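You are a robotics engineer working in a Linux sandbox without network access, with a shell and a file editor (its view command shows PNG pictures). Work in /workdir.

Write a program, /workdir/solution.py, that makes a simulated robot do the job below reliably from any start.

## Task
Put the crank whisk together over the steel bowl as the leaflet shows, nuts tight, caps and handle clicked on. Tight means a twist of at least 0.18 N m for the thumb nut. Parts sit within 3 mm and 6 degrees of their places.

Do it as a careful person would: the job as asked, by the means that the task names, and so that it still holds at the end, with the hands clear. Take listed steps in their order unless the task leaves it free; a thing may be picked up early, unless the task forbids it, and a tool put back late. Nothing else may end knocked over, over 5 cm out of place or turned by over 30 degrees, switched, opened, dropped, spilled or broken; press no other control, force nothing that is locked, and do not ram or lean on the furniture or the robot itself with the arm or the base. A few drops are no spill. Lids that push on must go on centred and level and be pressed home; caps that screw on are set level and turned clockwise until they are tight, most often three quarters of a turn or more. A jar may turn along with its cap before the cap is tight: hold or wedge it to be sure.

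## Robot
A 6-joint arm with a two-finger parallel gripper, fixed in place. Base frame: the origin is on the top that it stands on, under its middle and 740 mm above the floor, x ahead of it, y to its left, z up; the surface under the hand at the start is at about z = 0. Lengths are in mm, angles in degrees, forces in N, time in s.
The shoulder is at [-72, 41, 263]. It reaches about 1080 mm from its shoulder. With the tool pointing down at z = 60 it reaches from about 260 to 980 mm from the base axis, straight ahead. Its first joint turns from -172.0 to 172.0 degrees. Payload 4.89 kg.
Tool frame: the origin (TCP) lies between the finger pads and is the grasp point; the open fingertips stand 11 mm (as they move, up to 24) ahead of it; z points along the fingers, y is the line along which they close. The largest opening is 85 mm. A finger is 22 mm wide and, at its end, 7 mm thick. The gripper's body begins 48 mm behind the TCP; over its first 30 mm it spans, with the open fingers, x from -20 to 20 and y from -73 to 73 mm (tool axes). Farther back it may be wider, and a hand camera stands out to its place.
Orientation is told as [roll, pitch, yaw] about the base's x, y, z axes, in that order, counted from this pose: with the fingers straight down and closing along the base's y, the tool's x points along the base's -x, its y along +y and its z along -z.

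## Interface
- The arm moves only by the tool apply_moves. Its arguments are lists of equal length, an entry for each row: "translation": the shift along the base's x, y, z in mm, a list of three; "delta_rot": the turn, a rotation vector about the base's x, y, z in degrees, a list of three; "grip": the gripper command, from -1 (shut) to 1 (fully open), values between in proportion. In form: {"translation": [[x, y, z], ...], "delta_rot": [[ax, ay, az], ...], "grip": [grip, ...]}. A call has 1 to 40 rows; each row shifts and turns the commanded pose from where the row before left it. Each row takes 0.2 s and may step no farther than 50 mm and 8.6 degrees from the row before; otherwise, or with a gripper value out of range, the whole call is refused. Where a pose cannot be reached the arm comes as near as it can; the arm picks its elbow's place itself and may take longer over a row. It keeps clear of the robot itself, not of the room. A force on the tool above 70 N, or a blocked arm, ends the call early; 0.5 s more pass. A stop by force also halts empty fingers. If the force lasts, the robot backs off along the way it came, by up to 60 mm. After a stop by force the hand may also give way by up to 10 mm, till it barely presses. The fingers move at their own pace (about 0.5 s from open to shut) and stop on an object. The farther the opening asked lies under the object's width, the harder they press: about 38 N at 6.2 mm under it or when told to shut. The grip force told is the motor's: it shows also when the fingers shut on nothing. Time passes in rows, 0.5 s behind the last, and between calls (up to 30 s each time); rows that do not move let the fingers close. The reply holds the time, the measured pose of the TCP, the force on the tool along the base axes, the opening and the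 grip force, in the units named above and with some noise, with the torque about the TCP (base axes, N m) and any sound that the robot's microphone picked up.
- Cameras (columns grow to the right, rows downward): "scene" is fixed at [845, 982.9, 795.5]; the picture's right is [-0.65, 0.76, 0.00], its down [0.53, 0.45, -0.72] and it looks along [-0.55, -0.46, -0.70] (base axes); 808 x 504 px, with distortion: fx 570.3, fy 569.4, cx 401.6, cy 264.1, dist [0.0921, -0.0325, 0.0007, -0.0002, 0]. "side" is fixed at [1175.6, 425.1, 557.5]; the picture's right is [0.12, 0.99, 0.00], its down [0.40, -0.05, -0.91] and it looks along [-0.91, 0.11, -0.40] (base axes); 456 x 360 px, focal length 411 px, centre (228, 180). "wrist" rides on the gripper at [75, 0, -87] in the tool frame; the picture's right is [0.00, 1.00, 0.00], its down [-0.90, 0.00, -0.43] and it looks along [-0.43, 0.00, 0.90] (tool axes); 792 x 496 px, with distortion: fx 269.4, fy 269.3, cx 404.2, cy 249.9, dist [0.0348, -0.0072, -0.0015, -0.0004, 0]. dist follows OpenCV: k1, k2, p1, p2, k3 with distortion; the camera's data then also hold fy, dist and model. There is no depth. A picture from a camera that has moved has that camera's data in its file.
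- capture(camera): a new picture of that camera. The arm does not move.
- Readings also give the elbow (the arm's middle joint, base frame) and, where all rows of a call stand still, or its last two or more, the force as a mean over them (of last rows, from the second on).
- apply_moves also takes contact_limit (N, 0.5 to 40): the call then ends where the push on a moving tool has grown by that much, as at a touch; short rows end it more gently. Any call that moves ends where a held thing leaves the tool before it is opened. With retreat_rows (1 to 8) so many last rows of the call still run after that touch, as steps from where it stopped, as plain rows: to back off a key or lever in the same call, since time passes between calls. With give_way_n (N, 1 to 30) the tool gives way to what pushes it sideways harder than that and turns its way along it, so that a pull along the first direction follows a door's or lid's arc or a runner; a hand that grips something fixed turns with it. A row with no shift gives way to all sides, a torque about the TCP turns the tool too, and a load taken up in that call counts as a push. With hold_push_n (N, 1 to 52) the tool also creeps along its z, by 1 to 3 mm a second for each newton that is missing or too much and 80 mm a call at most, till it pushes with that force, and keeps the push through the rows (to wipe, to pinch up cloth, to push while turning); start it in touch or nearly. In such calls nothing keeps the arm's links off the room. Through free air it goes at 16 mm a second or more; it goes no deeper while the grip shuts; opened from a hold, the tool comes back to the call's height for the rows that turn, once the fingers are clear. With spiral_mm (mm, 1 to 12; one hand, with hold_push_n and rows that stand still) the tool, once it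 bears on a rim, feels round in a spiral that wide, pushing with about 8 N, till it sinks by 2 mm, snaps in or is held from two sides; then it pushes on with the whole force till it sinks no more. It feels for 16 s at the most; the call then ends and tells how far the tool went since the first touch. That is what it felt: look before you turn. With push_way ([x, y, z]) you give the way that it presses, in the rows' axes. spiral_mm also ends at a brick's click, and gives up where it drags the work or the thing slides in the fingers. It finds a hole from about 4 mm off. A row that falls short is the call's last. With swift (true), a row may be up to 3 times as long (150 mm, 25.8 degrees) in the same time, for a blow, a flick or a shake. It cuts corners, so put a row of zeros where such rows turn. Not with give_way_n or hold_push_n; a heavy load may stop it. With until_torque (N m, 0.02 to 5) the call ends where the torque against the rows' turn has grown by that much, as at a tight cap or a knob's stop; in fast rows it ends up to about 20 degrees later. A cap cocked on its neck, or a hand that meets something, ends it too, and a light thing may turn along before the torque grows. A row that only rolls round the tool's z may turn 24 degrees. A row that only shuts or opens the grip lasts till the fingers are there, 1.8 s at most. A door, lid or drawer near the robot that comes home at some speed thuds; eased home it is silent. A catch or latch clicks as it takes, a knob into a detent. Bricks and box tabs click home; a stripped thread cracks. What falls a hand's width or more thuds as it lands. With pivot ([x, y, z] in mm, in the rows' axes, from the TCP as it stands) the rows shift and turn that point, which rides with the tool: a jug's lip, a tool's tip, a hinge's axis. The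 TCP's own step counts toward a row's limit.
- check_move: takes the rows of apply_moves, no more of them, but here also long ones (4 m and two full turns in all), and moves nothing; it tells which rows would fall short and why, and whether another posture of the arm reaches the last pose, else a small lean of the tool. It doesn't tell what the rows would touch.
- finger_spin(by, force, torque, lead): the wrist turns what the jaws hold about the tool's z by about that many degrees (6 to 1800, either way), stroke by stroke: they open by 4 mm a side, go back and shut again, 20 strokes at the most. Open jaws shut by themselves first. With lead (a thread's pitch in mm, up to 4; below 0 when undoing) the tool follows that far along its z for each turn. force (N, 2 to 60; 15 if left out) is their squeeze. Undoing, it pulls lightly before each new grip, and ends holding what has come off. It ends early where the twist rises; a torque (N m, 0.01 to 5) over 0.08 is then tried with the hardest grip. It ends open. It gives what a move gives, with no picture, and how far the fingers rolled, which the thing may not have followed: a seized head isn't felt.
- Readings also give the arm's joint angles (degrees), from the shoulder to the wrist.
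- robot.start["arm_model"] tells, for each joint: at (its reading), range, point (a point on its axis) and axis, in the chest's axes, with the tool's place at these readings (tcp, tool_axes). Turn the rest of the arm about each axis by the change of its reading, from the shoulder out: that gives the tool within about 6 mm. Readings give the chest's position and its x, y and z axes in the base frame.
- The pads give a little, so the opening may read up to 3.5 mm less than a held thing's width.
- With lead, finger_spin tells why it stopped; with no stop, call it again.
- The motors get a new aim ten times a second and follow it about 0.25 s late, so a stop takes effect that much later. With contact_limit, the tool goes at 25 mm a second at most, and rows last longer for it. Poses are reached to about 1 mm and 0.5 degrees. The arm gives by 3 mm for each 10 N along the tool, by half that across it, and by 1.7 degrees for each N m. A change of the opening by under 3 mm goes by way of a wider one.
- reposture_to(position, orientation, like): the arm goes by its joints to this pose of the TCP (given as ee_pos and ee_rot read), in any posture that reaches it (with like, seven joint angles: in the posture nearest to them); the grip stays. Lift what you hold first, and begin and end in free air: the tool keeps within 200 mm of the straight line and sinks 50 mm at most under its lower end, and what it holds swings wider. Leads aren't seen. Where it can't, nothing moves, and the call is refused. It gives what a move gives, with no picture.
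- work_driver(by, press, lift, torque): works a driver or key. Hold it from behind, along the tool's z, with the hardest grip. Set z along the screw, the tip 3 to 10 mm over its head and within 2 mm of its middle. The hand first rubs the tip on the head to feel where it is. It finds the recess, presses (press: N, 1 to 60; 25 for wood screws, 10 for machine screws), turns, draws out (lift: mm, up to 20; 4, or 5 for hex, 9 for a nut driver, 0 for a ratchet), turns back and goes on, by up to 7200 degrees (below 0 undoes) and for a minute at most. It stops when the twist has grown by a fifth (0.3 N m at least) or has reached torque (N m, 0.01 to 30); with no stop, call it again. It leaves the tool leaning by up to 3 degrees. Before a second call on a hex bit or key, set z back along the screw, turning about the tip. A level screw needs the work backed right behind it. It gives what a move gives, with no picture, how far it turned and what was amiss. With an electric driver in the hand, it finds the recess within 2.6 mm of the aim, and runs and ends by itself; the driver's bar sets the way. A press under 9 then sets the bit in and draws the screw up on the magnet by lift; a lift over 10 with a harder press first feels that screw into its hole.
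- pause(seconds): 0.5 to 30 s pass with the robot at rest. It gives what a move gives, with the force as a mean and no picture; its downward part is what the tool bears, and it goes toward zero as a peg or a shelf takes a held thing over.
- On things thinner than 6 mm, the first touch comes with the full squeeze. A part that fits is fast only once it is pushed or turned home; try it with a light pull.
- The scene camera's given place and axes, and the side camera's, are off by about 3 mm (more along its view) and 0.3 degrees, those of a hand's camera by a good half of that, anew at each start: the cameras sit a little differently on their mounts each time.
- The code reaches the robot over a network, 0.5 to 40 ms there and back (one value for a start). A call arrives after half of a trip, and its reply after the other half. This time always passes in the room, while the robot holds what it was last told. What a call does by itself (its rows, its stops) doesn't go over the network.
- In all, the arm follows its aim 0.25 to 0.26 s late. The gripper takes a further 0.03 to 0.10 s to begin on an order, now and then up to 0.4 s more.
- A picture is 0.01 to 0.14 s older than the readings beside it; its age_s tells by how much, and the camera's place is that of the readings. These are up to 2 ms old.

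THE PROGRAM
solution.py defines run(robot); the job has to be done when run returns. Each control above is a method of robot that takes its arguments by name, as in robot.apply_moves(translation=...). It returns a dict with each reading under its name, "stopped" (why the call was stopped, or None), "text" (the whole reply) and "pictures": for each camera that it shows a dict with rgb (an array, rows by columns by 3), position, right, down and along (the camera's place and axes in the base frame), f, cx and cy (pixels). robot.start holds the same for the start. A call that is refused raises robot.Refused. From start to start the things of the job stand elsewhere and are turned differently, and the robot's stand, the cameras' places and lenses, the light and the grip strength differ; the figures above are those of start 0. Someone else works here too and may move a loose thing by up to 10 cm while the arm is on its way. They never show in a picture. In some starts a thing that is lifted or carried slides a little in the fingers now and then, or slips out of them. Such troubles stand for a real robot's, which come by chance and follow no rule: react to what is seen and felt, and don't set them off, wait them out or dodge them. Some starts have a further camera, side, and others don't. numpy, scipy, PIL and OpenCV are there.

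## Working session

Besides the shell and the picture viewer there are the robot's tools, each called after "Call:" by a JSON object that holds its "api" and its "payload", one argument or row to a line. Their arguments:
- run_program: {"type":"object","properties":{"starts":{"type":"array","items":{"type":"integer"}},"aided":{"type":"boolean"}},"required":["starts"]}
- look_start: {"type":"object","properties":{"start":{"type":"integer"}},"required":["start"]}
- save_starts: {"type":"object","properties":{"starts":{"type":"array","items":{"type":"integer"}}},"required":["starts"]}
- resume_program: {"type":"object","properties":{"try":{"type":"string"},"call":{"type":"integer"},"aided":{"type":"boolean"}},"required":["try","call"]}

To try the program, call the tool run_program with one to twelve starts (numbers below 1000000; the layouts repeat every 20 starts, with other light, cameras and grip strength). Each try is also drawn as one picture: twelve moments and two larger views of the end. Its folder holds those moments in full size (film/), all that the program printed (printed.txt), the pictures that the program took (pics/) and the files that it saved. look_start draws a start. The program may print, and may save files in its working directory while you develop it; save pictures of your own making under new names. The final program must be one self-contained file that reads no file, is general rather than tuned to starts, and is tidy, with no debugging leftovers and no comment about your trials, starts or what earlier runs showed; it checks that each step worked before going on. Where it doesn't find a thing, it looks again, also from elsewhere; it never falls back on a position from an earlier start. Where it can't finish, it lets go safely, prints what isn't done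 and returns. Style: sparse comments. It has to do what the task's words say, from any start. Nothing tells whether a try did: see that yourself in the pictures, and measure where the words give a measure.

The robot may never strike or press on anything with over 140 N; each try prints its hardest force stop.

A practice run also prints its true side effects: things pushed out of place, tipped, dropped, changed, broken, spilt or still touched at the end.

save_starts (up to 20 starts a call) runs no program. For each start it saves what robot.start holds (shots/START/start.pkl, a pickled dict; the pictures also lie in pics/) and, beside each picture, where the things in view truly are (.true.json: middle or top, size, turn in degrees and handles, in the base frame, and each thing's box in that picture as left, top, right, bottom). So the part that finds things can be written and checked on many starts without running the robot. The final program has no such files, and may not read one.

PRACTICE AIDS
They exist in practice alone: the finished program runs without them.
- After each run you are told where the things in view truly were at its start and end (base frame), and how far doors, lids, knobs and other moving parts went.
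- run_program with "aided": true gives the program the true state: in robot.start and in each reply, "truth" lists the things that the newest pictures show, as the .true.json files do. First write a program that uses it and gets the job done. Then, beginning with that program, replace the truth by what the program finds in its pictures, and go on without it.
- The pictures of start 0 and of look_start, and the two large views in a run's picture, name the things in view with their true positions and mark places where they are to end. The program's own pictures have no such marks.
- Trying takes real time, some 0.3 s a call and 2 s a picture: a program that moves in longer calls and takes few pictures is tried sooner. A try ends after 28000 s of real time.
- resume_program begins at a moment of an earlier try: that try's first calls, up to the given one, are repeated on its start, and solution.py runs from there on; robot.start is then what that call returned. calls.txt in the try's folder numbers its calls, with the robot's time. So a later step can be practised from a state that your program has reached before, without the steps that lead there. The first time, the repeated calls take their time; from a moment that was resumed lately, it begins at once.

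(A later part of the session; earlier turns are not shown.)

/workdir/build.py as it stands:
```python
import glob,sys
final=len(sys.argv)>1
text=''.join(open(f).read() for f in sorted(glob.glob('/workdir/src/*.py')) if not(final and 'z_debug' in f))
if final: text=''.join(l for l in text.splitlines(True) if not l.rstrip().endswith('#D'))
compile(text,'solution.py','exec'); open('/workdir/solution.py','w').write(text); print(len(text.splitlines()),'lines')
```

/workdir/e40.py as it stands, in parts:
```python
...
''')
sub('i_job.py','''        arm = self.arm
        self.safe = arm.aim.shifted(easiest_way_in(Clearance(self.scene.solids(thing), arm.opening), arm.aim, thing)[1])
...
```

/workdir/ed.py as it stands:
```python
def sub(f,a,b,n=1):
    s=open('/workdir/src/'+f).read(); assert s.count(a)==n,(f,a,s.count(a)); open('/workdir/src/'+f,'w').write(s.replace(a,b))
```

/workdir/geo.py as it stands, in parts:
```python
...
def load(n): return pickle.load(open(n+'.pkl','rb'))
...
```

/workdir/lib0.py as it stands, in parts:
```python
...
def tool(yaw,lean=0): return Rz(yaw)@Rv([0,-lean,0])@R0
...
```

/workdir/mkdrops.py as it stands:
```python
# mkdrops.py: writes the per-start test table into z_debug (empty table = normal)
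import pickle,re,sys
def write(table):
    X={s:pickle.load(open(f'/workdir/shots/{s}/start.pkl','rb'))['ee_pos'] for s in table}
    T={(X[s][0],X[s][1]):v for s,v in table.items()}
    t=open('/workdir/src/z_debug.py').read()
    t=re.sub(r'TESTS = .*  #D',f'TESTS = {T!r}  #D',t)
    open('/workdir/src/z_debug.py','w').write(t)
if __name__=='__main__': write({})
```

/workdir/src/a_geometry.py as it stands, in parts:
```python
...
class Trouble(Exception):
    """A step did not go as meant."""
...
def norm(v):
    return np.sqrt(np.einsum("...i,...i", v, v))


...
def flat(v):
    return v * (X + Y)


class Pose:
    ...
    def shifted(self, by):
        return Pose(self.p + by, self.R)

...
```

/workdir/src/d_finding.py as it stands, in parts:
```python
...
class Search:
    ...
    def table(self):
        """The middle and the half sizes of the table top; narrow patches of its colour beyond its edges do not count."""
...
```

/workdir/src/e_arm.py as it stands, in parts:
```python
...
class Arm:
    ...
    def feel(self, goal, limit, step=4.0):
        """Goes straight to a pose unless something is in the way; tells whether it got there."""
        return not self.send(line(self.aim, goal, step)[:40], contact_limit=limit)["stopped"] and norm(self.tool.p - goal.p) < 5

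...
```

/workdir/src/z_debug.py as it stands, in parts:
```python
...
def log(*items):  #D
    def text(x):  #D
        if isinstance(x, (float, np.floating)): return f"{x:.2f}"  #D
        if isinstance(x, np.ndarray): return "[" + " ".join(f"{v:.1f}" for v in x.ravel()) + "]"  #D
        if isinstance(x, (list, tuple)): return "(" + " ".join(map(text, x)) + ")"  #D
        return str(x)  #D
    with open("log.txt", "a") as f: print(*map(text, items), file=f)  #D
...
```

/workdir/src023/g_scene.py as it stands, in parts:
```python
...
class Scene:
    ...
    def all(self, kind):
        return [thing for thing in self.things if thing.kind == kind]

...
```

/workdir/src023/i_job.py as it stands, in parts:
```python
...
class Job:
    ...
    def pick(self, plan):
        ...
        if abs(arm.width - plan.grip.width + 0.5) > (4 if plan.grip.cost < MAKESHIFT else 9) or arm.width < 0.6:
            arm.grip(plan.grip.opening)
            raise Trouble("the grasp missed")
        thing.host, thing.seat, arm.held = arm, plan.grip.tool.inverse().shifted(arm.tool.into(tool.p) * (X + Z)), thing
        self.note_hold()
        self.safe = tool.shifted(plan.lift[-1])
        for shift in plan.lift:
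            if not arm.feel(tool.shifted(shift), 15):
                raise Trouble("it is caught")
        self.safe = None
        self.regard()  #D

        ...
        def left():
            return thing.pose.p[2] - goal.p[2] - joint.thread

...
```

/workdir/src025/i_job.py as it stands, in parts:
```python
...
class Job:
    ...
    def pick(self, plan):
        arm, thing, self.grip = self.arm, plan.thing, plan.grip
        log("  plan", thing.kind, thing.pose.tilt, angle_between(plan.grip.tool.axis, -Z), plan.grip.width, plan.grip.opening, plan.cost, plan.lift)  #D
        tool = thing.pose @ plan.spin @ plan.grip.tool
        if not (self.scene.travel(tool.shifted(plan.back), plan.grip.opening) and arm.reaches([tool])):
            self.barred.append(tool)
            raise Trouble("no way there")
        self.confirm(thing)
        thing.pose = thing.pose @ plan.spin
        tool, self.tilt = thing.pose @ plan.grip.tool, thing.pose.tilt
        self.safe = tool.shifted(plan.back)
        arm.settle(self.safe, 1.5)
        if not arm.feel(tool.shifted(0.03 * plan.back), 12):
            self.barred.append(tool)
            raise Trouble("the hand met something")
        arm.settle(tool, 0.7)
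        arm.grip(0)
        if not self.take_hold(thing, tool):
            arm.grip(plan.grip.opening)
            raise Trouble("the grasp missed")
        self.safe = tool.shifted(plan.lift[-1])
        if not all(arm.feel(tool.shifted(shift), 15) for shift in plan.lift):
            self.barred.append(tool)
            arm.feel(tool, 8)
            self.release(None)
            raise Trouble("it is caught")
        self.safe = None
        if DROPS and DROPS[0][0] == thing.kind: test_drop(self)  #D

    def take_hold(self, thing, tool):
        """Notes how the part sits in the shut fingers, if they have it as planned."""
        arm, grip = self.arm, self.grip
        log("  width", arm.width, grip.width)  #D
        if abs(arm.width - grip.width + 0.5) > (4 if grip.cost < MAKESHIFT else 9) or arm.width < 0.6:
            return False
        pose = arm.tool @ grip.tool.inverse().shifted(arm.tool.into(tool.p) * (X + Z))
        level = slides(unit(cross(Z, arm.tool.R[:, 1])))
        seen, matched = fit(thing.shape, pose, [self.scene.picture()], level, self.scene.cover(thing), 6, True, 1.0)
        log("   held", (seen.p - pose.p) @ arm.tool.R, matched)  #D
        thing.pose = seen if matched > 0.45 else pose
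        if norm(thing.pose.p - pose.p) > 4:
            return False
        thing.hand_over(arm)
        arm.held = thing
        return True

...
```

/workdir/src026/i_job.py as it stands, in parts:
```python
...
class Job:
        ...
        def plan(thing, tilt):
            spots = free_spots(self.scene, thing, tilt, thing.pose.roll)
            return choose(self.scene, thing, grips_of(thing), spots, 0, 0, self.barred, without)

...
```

```bash
cd /workdir && python3 - <<'E'
from ed import sub
sub('i_job.py','''        if not all(arm.feel(tool.shifted(shift), 15) for shift in plan.lift):
''','''        if not all(arm.feel(tool.shifted(shift), 15) for shift in plan.lift) or self.droops(thing):
''')
sub('i_job.py','''            raise Trouble("it is caught")''','''            raise Trouble("it does not come up freely")''')
sub('i_job.py','''    def take_hold(self, thing, tool):''','''    def droops(self, thing):
        """Whether the lifted bowl pulls too little on the wrist, as it does when its foot is still on the table."""
        return thing.kind == "bowl" and len(self.barred) < 3 and norm(flat(np.array(self.arm.reply["ft_torque"]))) < 0.17

    def take_hold(self, thing, tool):''')
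E
python3 build.py
cat > t90.py <<'E'
import re,glob,pickle,numpy as np
n=0
for d in sorted(glob.glob('runs/03[01356]_*')):
    n+=1; log=open(d+'/log.txt').read(); R={int(l.split()[0]):l for l in open(d+'/replies.txt')}
    st=[a for k,a,R_,h in pickle.load(open(d+'/end.pkl','rb'))['things'] if k=='stand'][0]
    for m in re.finditer(r'call (\d+) stopped in row (\d+): the held thing left.*\nTROUBLE the (.*) slipped',log):
        p=np.array(eval(re.search(r'ee_pos: (\[.*?\])',R[int(m[1])])[1])); print(f"{d[5:]}:{m[3]} r{m[2]} {np.hypot(*(p-st)[:2]):.0f}/{p[2]:.0f}",end='; ')
print(n)
E
python3 t90.py
```

```text
2391 lines
030_start20:cap r13 229/66; 030_start20:crank r11 395/184; 030_start34:nut r12 182/122; 030_start34:cap r17 224/67; 031_start41:nut r18 221/67; 031_start41:cap r11 230/65; 031_start41:cap r17 215/151; 031_start41:cap r18 322/60; 031_start41:crank r9 291/81; 031_start44:cap r15 362/62; 031_start44:blue cap r10 302/64; 033_start57:spacer r24 170/218; 033_start57:funnel r12 322/107; 033_start58:bowl r11 489/143; 033_start59:bowl r10 525/142; 033_start59:bowl r27 581/144; 033_start59:gear r29 205/72; 035_start60:whisk r15 437/172; 035_start60:blue cap r16 243/71; 036_start64:ring r10 229/63; 036_start67:gear r25 197/100; 036_start67:cap r13 411/66; 036_start70:ring r9 20/77; 036_start70:whisk r14 338/82; 036_start73:spacer r23 184/115; 036_start73:gear r18 266/87; 036_start74:spacer r12 222/83; 036_start79:spacer r12 152/179; 50
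```

```bash
cd /workdir && sed -n 1,116p src/c_vision.py; sed -n 176,190p src/c_vision.py; cat src/d_finding.py; cat lint.py
```

```text
# ---------------------------------------------------------------- pictures

class View:
    """A picture with its camera; a hand camera's place follows from the tool's pose and the mount."""

    def __init__(self, picture, tool=None, width=0.0, mount=None):
        self.rgb = np.ascontiguousarray(picture["rgb"])
        self.focal = np.array([picture["f"], picture.get("fy", picture["f"])])
        self.centre = np.array([picture["cx"], picture["cy"]])
        self.dist = np.array(picture.get("dist", np.zeros(5)), float)
        self.fixed = Pose(picture["position"], np.c_[picture["right"], picture["down"], picture["along"]])
        self.tool, self.mount, self.width, self.labels = tool, mount, width, None

    @property
    def hand(self):
        return [] if self.tool is None else [solid.moved(self.tool) for solid in finger_solids(self.width) + knuckle_solids(self.width)]

    @property
    def camera(self):
        return self.fixed if self.tool is None else self.tool @ self.mount

    def project(self, points, camera=None):
        c = (camera or self.camera).into(points)
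        x, y = (np.clip(c[..., i] / np.maximum(c[..., 2], 1e-3), -1.9, 1.9) for i in (0, 1))
        k1, k2, p1, p2 = self.dist[:4]
        r2 = x * x + y * y
        gain = 1 + k1 * r2 + k2 * r2 * r2
        return self.centre + self.focal * np.stack([x * gain + 2 * p1 * x * y + p2 * (r2 + 2 * x * x),
                                                    y * gain + p1 * (r2 + 2 * y * y) + 2 * p2 * x * y], -1)

    def rays(self, pixels):
        pixels = np.asarray(pixels, float)
        plain = cv2.undistortPoints(((pixels - self.centre) / self.focal).reshape(-1, 1, 2), np.eye(3), self.dist)
        return unit(np.c_[plain[:, 0], np.ones(len(plain))] @ self.camera.R.T).reshape(*pixels.shape[:-1], 3)

    def shows(self, points, solids=(), border=3):
        uv = self.project(points)
        inside = ((uv > border) & (uv < np.array(self.rgb.shape[1::-1]) - 1 - border)).all(-1)
        return inside & ~hidden_by([*self.hand, *solids], points, self.camera.p)

    def contrast(self):
        """Brightness and two stretched colour differences."""
        mix = np.array([[0.3, 0.5, 0.2], [1.0, -1.0, 0.0], [0.3, 0.3, -0.6]], np.float32)
        return cv2.transform(self.rgb.astype(np.float32), mix)


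def sample(image, pixels):
    grid = np.asarray(pixels, np.float32).reshape(-1, 2)
    padded = np.pad(grid, ((0, -len(grid) % 512), (0, 0))).reshape(-1, 512, 2)
    if not len(grid):
        return np.zeros((*np.shape(pixels)[:-1], *image.shape[2:]), np.float32)
    values = cv2.remap(image, padded, None, cv2.INTER_LINEAR, borderMode=cv2.BORDER_REPLICATE)
    return values.reshape(-1, *image.shape[2:])[:len(grid)].reshape(*np.shape(pixels)[:-1], *image.shape[2:])


class Trace:
    """A shape's outline in one view, with the picture's edge strength across each of its samples."""
    STEP = 0.5

    def __init__(self, view, shape, pose, solids, reach, creases=False):
        place, tangent, out = shape.outline(pose.into(view.camera.p), creases)
        own = [solid.moved(pose) for solid in shape.cover]
        seen = view.shows(pose.out(place + 0.8 * out), [*own, *solids])
        self.view, self.place, self.share = view, place[seen], seen.mean() if len(seen) else 0.0
        points = pose.out(self.place)
        self.pixel = view.project(points)
        ahead = unit(view.project(points + 0.1 * tangent[seen] @ pose.R.T) - self.pixel)
        normal = ahead[:, ::-1] * [1, -1]
        outward = view.project(points + 0.1 * out[seen] @ pose.R.T) - self.pixel
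        self.normal = normal * np.where((normal * outward).sum(1) < 0, -1, 1)[:, None]
        self.offsets = np.arange(-reach - 1, reach + 1.01, self.STEP)
        across = self.pixel[:, None] + self.offsets[:, None] * self.normal[:, None]
        image = view.contrast()
        profile = sum(sample(image, across + s * ahead[:, None]) for s in (-1, 0, 1)) / 3
        self.strength = norm(ndimage.gaussian_filter1d(profile, 1.3, axis=1, order=1, mode="nearest")) / self.STEP

    def shift(self, pose, camera=None):
        """How far the samples lie outside their first places, in pixels, at another pose."""
        return ((self.view.project(pose.out(self.place), camera) - self.pixel) * self.normal).sum(-1)

    def slopes(self, pose, ways):
        return 20 * np.array([self.shift(pose.nudged(0.05 * way)) for way in ways]).T

    def score(self, shifts):
        index = np.clip(np.rint((shifts - self.offsets[0]) / self.STEP).astype(int), 0, len(self.offsets) - 1)
        s = self.strength[np.arange(len(self.place)), index]
        return (s / (s + 8)).sum(-1)

    def nearest_edges(self, spread):
        """The offset of the likeliest edge at each sample, and its weight."""
        s = self.strength
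        peak = (s[:, 1:-1] >= s[:, :-2]) & (s[:, 1:-1] > s[:, 2:])
        worth = peak * np.sqrt(s[:, 1:-1]) * np.exp(-0.5 * (self.offsets[1:-1] / spread) ** 2)
        rows, best = np.arange(len(s)), worth.argmax(1) + 1
        a, b, c = s[rows, best - 1], s[rows, best], s[rows, best + 1]
        fine = np.clip(0.5 * (a - c) / np.minimum(a - 2 * b + c, -1e-6), -1, 1)
        return self.offsets[best] + fine * self.STEP, peak.any(1) * b ** 2 / (b ** 2 + 16)


def robust_step(jacobian, offsets, weights, scale, prior, gone=0.0):
    step = np.zeros(jacobian.shape[1])
    for width in (4 * scale, 2 * scale, scale, scale):
        w = weights / (1 + ((offsets - jacobian @ step) / width) ** 2) ** 2
        step = np.linalg.solve(jacobian.T @ (w[:, None] * jacobian) + np.diag(prior), jacobian.T @ (w * offsets) - prior * gone)
    return step


SLIDE = np.eye(6)[:2]
SLIDE_TURN = np.eye(6)[[0, 1, 5]]
TURN = np.eye(6)[[5]]
SHIFT = np.eye(6)[:3]
FREE = np.eye(6)


            for trace in (Trace(view, thing.shape, thing.pose, others, np.ceil(2 * spread)) for view in views):
                if len(trace.place):
                    block = np.zeros((len(trace.place), 6 + 4 * len(things)))
                    block[:, :6] = 20 * np.array([trace.shift(thing.pose, trace.view.tool @ mount.nudged(0.05 * way)) for way in FREE]).T
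                    block[:, 6 + 4 * index:10 + 4 * index] = np.c_[trace.slopes(thing.pose, SLIDE_TURN), np.ones(len(block))]
                    blocks.append(block)
                    edges.append(trace.nearest_edges(spread))
        step = robust_step(np.vstack(blocks), *np.hstack(edges), 0.5 * spread, np.r_[0.1, 0.1, 0.1, 5, 5, 5, [0.02, 0.02, 0.02, 5] * len(things)])
        better = mount.nudged(step[:6])
        mount.p, mount.R = better.p, better.R
        for thing, own in zip(things, step[6:].reshape(-1, 4)):
            thing.pose = thing.pose.nudged(own[:3] @ SLIDE_TURN)


# ---------------------------------------------------------------- finding things by their colours

UNSEEN, WOOD, BEECH, TEAL, BLUE, RED, ORANGE, YELLOW, PALE, DARK, OTHER = range(11)


def tints(rgb):
    r, g, b = np.log(cv2.GaussianBlur(rgb.astype(np.float32), (0, 0), 0.6) + 6).transpose(2, 0, 1)
    return np.dstack([r - g, b - g, g])


def table_tint(views, middle):
    """The table's colour as this camera renders it."""
    points = middle + sheet_of((-300, 300), (-300, 300), 0, 13)
    seen = np.vstack([sample(tints(view.rgb), view.project(points[view.shows(points)])) for view in views])
    warmth = seen[:, 0] - seen[:, 1]
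    return np.median(seen[warmth >= np.percentile(warmth, 45)], axis=0) * np.float32([1, 1, 0])


def label_colours(view, tint):
    """Gives each pixel of the view a colour name, judged against the table's colour and brightness."""
    a, b, light = (tints(view.rgb) - tint).transpose(2, 0, 1)
    wood = (np.abs(a) < 0.055) & (np.abs(b + 0.01) < 0.09)

    def spread(image):
        small = cv2.resize(image.astype(np.float32), None, fx=0.125, fy=0.125, interpolation=cv2.INTER_AREA)
        return cv2.GaussianBlur(small, (0, 0), 4) + 0.02 * cv2.GaussianBlur(small, (0, 0), 25)

    shade = light - cv2.resize((spread(light * wood) + 1e-5 * np.median(light)) / (spread(wood) + 1e-5), light.shape[::-1])
    tests = {BLUE: (b > 0.48) & (a < -0.25), TEAL: a < -0.45, RED: (a > 0.6) & (b > -0.12), ORANGE: a > 0.32, YELLOW: b < -0.42,
             DARK: (shade < -0.5) & (b > 0.06), PALE: (b > 0.09) & (a < -0.04), BEECH: (a > 0.065) & (b < -0.06), WOOD: wood}
    view.labels = np.select(list(tests.values()), list(tests), OTHER).astype(np.uint8)
    height, width = light.shape
    pixels = np.dstack(np.meshgrid(np.arange(1.5, width, 4), np.arange(1.5, height, 4)))
    hand = hidden_by(view.hand, view.camera.p + 400 * view.rays(pixels), view.camera.p).astype(np.uint8)
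    view.labels[cv2.resize(cv2.dilate(hand, np.ones((3, 3))), (width, height)) > 0] = UNSEEN
    return view


def sheet_of(x, y, z, gap):
    return np.array([[u, v, z] for u in np.linspace(*x, int(np.ptp(x) / gap) + 2) for v in np.linspace(*y, int(np.ptp(y) / gap) + 2)])


def frame_of(x, y, z):
    points = sheet_of((-x, x), (-y, y), z, 30)
    return points[(np.abs(points[:, :2]) > [x - 1, y - 1]).any(1)]


def hoops(*sizes):
    return np.vstack([radius * circle(int(np.clip(radius, 3, 16))) + z * Z for radius, z in sizes])


def spins(step, period=360):
    return [upright(ZERO, yaw) for yaw in np.arange(0, period, step)]


LYING, NOSED = 85, 129
TILTS = {"spacer": (0, 90), "nut": (0, 90, 180), "gear": (0, 90, 127, 180), "cap": (0, 90, 180), "handle": (0, 85, 180),
         "blue cap": (0, 90, 180), "funnel": (0, 69, 180), "crank": (0, 117)}
HOLLOW, BORED = ("ring", "bowl", "bridge"), ("cap", "handle", "blue cap")


def whisk_height(tilt):
    """How high the flange of a whisk is whose wires, or else whose spindle, rest on the table."""
    return 22.0 if tilt > 105 else 81.5 * np.cos(np.radians(tilt)) + 17.5


def whisk_rests(*tilts):
    return [along(whisk_height(tilt) * Z, turn(tilt * heading(yaw)) @ Z) for tilt, step in tilts for yaw in range(0, 360, step)]


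def resting(kind, tilt, yaw, roll=0.0):
    """A part on the level with its middle over the origin, rolled round its own axis and tilted toward yaw."""
    pose = Pose(ZERO, turn(yaw * Z) @ turn(tilt * Y) @ turn(roll * Z))
    points = pose.out(skin_of(kind))
    return pose.shifted((whisk_height(tilt) if kind == "whisk" else -points[:, 2].min()) * Z - flat(points.mean(0)))


@functools.lru_cache(maxsize=None)
def tumbles(kind):
    """The ways in which a part may come to rest after a fall."""
    if kind not in TILTS:
        return [*LOOKS[kind].rests, *(whisk_rests((NOSED, 12)) if kind == "whisk" else [])]
    if kind == "crank":
        return [resting(kind, tilt, yaw, roll) for tilt, roll in ((0, 0), (117, 90), (117, -90)) for yaw in range(0, 360, 15)]
    return [resting(kind, tilt, yaw) for tilt in TILTS[kind] for yaw in (range(0, 360, 24) if tilt % 180 else [0])]


def leanings(thing):
    """The ways in which a broad part may rest with one side propped up."""
    tilts = [(0, 0), *itertools.product((4, 8, 13, 19, 26), range(0, 360, 30))]
    return [resting(thing.kind, tilt, yaw, thing.pose.yaw - yaw) for tilt, yaw in tilts]


class Looks:
    """A thing's colours, points in it that show them, points round it that do not, and the ways it may rest."""

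    def __init__(self, colours, inner, outer, rests=(Pose(),), stride=1):
        self.colours = tuple(float(colours.get(label, 0)) for label in range(OTHER + 1))
        self.inner, self.outer, self.rests, self.stride = np.vstack(inner), np.vstack(outer), rests, stride


GREY, BLACK, PRINT = {PALE: 1, DARK: 1}, {DARK: 1, PALE: 0.3}, {label: 1 for label in range(TEAL, OTHER + 1)}
LOOKS = {
    "stand": Looks({TEAL: 1}, [frame_of(147, 62, 18)], [frame_of(166, 81, 18)], spins(3, 180), 2),
    "rack": Looks({BEECH: 1}, [frame_of(117, 27, 108), frame_of(117, 33, 6)], [frame_of(135, 44, 108), frame_of(135, 51, 6)],
                  spins(4, 180), 2),
    "bowl": Looks(GREY, [hoops((92, 102), (50, 102), (60, 30))], [hoops((108, 102), (115, 102), (95, 0))], stride=2),
    "bridge": Looks({PALE: 1}, [frame_of(140, 24, 12), sheet_of((-15, 15), (38, 78), 12, 18)],
                    [frame_of(157, 39, 12), sheet_of((-42, 42), (-8, 8), 6, 90), sheet_of((-30, 30), (55, 75), 12, 70)],
                    spins(4), 2),
    "leaflet": Looks(PRINT, [SHEET.out(frame_of(204, 70, 0) + 76 * Y)], [SHEET.out(frame_of(222, 70, 0) + 76 * Y)[[*range(6), *range(-6, 0)]],
                                                                         np.outer(np.linspace(-200, 200, 15), X) - 10 * Y],
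                     [upright(ZERO, side + yaw) for side in range(0, 360, 90) for yaw in (-4, -2, 0, 2, 4)], 2),
    "funnel": Looks({ORANGE: 1, RED: 0.7}, [hoops((23, 60), (22, 54), (12, 42))], [hoops((36, 60), (36, 54))], [Pose(84 * Z)]),
    "ring": Looks({RED: 1}, [hoops((50, 6))], [hoops((34, 6), (66, 6))]),
    "crank": Looks({RED: 1}, [hoops((22, 6)), [[0, 0, 24]], sheet_of((16, 52), (-3, 3), 42, 8)],
                   [hoops((37, 6)), sheet_of((36, 56), (-14, 14), 42, 30)], spins(10)),
    "whisk": Looks({PALE: 1, DARK: 0.8}, [hoops((21, 2), (10, -8), (3, -60), (6, -78)), np.outer([*range(8, 30, 5), *range(-50, -15, 3)], Z)],
                   [radius * circle(8) + z * Z for radius, z in ((26, 32), (38, 0), (26, -36), (30, -76))],
                   [upright(112 * Z), *whisk_rests((LYING, 9), (80, 12), (55, 24), (18, 45))]),
    "spacer": Looks(BLACK, [hoops((7, 6), (7, 18), (7, 36))], [hoops((18, 18), (18, 36))]),
    "nut": Looks({PALE: 1, DARK: 0.5}, [hoops((11, 12), (10, 6))], [hoops((21, 12))]),
    "gear": Looks({YELLOW: 1}, [hoops((10, 6), (7, 12))], [hoops((21, 6))]),
    "cap": Looks(BLACK, [hoops((4.5, 6), (4.5, 12))], [hoops((14, 12))]),
    "handle": Looks({BEECH: 1}, [hoops((7, 6), (7, 18), (7, 30))], [hoops((18, 18), (18, 30))]),
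    "blue cap": Looks({BLUE: 1}, [hoops((6, 6), (6, 12))], [hoops((17, 12))]),
}


def likeness(thing, views, solids):
    """The share of a thing's inner points that show its colours, or None if it is out of sight."""
    looks = LOOKS[thing.kind]
    points = thing.pose.out(looks.inner)
    pixels = [view.project(points[view.shows(points, solids)]).round().astype(int) for view in views]
    shown = np.concatenate([view.labels[uv[:, 1], uv[:, 0]] for view, uv in zip(views, pixels)])
    shown = shown[shown != UNSEEN]
    return np.mean(np.array(looks.colours)[shown] > 0) if len(shown) >= 0.4 * len(points) else None


def bore_shown(kind, pose, views, solids):
    """For a part with a blind bore: how plainly the views show a dark spot on its bottom and none on its top, from -1 to 1."""
    votes = []
    for view, (z, face) in itertools.product(views, ((0, -1), (skin_of(kind)[:, 2].max() - 1, 1))):
        end = pose.out(z * Z)
        if face * unit(view.camera.p - end) @ pose.axis > 0.3 and view.shows(end + face * pose.axis, solids):
            centres = z * Z + np.vstack([ZERO, 1.3 * circle(6)])[:, None]
            inner, outer = (np.log(sample(view.rgb, view.project(pose.out(centres + r * circle(10)))).mean(-1) + 6) for r in (1, 5.2))
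            depth = (np.percentile(outer, 15, axis=1) - inner.mean(1)).max()
            votes.append(-face * np.clip(depth / 0.1 - 1, -1, 1))
    return np.mean(votes) if votes else 0.0


def apart(thing, obstacles):
    """Whether a thing can be where it seems to be, with these obstacles round it."""
    points = thing.pose.out(LOOKS[thing.kind].inner)
    return obstacles.gap(points.mean(0)[None]) > 0.5 and (thing.kind != "whisk" or thing.pose.tilt < 8 or obstacles.gap(points) > -4)


def silhouette(view, solids):
    mask = np.zeros(view.labels.shape, np.uint8)
    for solid in solids:
        points = solid.skin(max(solid.half[:2].max() / 2, 5))
        points = points[view.camera.into(points)[:, 2] > 20]
        if len(points) > 2:
            cv2.fillConvexPoly(mask, cv2.convexHull(view.project(points).round().astype(np.int32)), 1)
    return cv2.dilate(mask, np.ones((5, 5))) > 0


class Search:
    """Gathers the colours of several views on level slices of the space over a rectangle of the table."""
    PITCH, LAYER, MARGIN = 3.0, 6, 96

    def __init__(self, views, frame, half, known=()):
        self.views, self.labels = views, [view.labels.copy() for view in views]
        self.size = 8 * np.ceil(np.array(half) / self.PITCH / 4).astype(int)
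        self.frame = frame @ Pose(np.r_[-(self.size - 1) / 2 * self.PITCH, 0])
        self.known, self.slices, self.sums = [], {}, {}
        for view, labels in zip(views, self.labels):
            labels[silhouette(view, [MOUNT_PLATE, BASE_COLUMN]) & (labels != WOOD) & (labels != RED)] = UNSEEN
        for thing in known:
            self.explain(thing)

    def explain(self, thing):
        """Takes the pixels that a known thing accounts for out of the evidence."""
        own = (np.array(LOOKS[thing.kind].colours) > 0) | (np.arange(OTHER + 1) == OTHER)
        for view, labels in zip(self.views, self.labels):
            mask = silhouette(view, thing.solids)
            labels[mask] *= ~own[labels[mask]]
        self.known.append(thing)
        self.sums = {}

    def evidence(self, colours, layer):
        """For each cell of a slice: the least and the most that the views leave for the share of these colours."""
        if layer not in self.slices:
            x, y = np.meshgrid(*[np.arange(1.5, count, 4) * self.PITCH for count in self.size])
            points = self.frame.out(np.dstack([x, y, np.full(x.shape, layer * self.LAYER)]))
            self.slices[layer] = [np.float32([*view.project(points).transpose(2, 0, 1), view.focal[0] / norm(points - view.camera.p)])
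                                  for view in self.views]
        if (colours, layer) not in self.sums:
            tables = np.pad(np.float32([colours, np.arange(OTHER + 1) > 0]), ((0, 0), (0, 255 - OTHER)))
            total = np.zeros((2, *self.size[::-1]), np.float32)
            for coarse, labels in zip(self.slices[layer], self.labels):
                u, v, weight = (cv2.resize(layer_map, tuple(self.size)) for layer_map in coarse)
                shown = cv2.remap(labels, u, v, cv2.INTER_NEAREST)
                total += [weight * cv2.LUT(shown, table) for table in tables]
            self.sums[colours, layer] = [np.pad((total[0] + 0.08 * doubt) / (total[1] + 0.08), self.MARGIN, constant_values=doubt)
                                         for doubt in (0.0, 0.5)]
        return self.sums[colours, layer]

    def mean(self, looks, points, which):
        cells = np.rint(points[points[:, 2] > -3] / [self.PITCH, self.PITCH, self.LAYER]).astype(int) + [self.MARGIN, self.MARGIN, 0]
        return sum(self.evidence(looks.colours, k)[which][j:j + self.size[1]:looks.stride, i:i + self.size[0]:looks.stride]
                   for i, j, k in cells) / len(cells)

    def candidates(self, kind, rests, most, least=0.2):
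        """The places that look most like this kind of thing, best first."""
        looks, self.sums = LOOKS[kind], {}
        scores = np.array([np.int16(1000 * (self.mean(looks, rest.out(looks.inner), 0) - self.mean(looks, rest.out(looks.outer), 1)))
                           for rest in rests])
        taken, found = Obstacles([solid for thing in self.known for solid in thing.cover]), []
        reach = int(max(norm(looks.inner[:, :2]).max(), 15) / self.PITCH / looks.stride) + 1
        for _ in range(8 * most):
            k, j, i = np.unravel_index(scores.argmax(), scores.shape)
            if scores[k, j, i] < 1000 * least or len(found) == most:
                break
            thing = Thing(kind, self.frame @ rests[k].shifted(self.PITCH * looks.stride * np.array([i, j, 0])), scores[k, j, i] / 1000)
            if apart(thing, taken):
                found.append(thing)
            similar = [kind in TILTS or rest.axis @ rests[k].axis > 0.85 for rest in rests]
            scores[similar, max(j - reach, 0):j + reach + 1, max(i - reach, 0):i + reach + 1] = 0
        return found

    def wood(self, layer):
        share = self.evidence(tuple(float(label == WOOD) for label in range(OTHER + 1)), layer)[0]
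        return share[self.MARGIN:-self.MARGIN, self.MARGIN:-self.MARGIN]

    def doubtful(self):
        """Places that are not seen to be bare table."""
        cells = np.argwhere(cv2.blur(self.wood(1), (3, 3))[12:-12, 12:-12] < 0.5)[:, ::-1] + 12
        cells = np.unique(cells // 8, axis=0) * 8 + 3.5
        return self.frame.out(np.c_[cells * self.PITCH, np.full(len(cells), 10)])

    def table(self):
        """The middle and the half sizes of the table top; narrow patches of its colour beyond its edges do not count."""
        wood = self.wood(0)
        mask = cv2.morphologyEx((wood > 0.55).astype(np.uint8), cv2.MORPH_OPEN, np.ones((9, 9)))
        _, patches, stats, _ = cv2.connectedComponentsWithStats(cv2.dilate(mask, np.ones((51, 51))))
        cells = np.argwhere(mask & (patches == 1 + stats[1:, cv2.CC_STAT_AREA].argmax()))[:, ::-1]
        for way in turn(cv2.minAreaRect(np.float32(cells))[2] * Z).T[:2, :2]:
            counts, edges = np.histogram(np.argwhere(wood > 0.35)[:, ::-1] @ way, np.arange(-927, 928, 9))
            broad = edges[:-1][counts > 0.2 * counts.max()]
            cells = cells[(cells @ way > broad[0] - 9) & (cells @ way < broad[-1] + 18)]
        middle, size, angle = cv2.minAreaRect(np.float32(cells * self.PITCH))
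        return self.frame @ upright([*middle, 0], angle), np.array(size) / 2
import ast,builtins,dis,types,re,sys
src=open('solution.py').read(); g={}; code=compile(src,'solution.py','exec'); exec(code,g)
def walk(c):
    for i in dis.get_instructions(c):
        if i.opname=='LOAD_GLOBAL' and i.argval not in g and not hasattr(builtins,i.argval): print('undefined',i.argval,c.co_name)
    for k in c.co_consts:
        if isinstance(k,types.CodeType): walk(k)
walk(code)
T=ast.parse(src)
stored={n.attr for n in ast.walk(T) if isinstance(n,ast.Attribute) and isinstance(n.ctx,ast.Store)}|{n.name for n in ast.walk(T) if isinstance(n,ast.FunctionDef)}|{n.id for n in ast.walk(T) if isinstance(n,ast.Name) and isinstance(n.ctx,ast.Store)}
for n in ast.walk(T):
    if isinstance(n,ast.Attribute) and isinstance(n.value,ast.Name) and n.value.id in('self','scene','arm','thing') and n.attr not in stored: print('attr?',n.value.id,n.attr,n.lineno)
for name in [n.name for n in ast.walk(T) if isinstance(n,(ast.FunctionDef,ast.ClassDef))]+[k for k in g if k.isupper()]:
    if len(re.findall(r'\b'+name+r'\b',src))<2 and not name.startswith('__'): print('unused',name)
print('longest',max(len(l) for l in src.splitlines() if '#D' not in l))
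```

```bash
cd /workdir && cp -r src src036 && python3 - <<'E'
import mkdrops
mkdrops.write({
1:([('nut',30,60),('gear',40,100),('handle',0,60)],99),
2:([('spacer',10,100),('whisk',50,80),('blue cap',40,120)],99),
3:([('bridge',0,60),('cap',30,100),('crank',20,120)],99),
4:([('ring',20,40),('funnel',0,100),('handle',20,120)],99),
5:([('bowl',0,40),('whisk',20,120),('crank',0,60)],99),
6:([('spacer',0,150),('gear',20,150),('funnel',30,50)],99),
7:([('nut',40,120),('cap',0,140),('handle',30,50)],99),
8:([('bridge',0,130),('whisk',70,50),('blue cap',0,60)],99),
9:([('whisk',30,60),('crank',25,80),('funnel',10,150)],99),
18:([('nut',0,150),('gear',40,60),('cap',30,50)],99)})
E
python3 build.py; python3 lint.py
```

```text
2391 lines
longest 146
```

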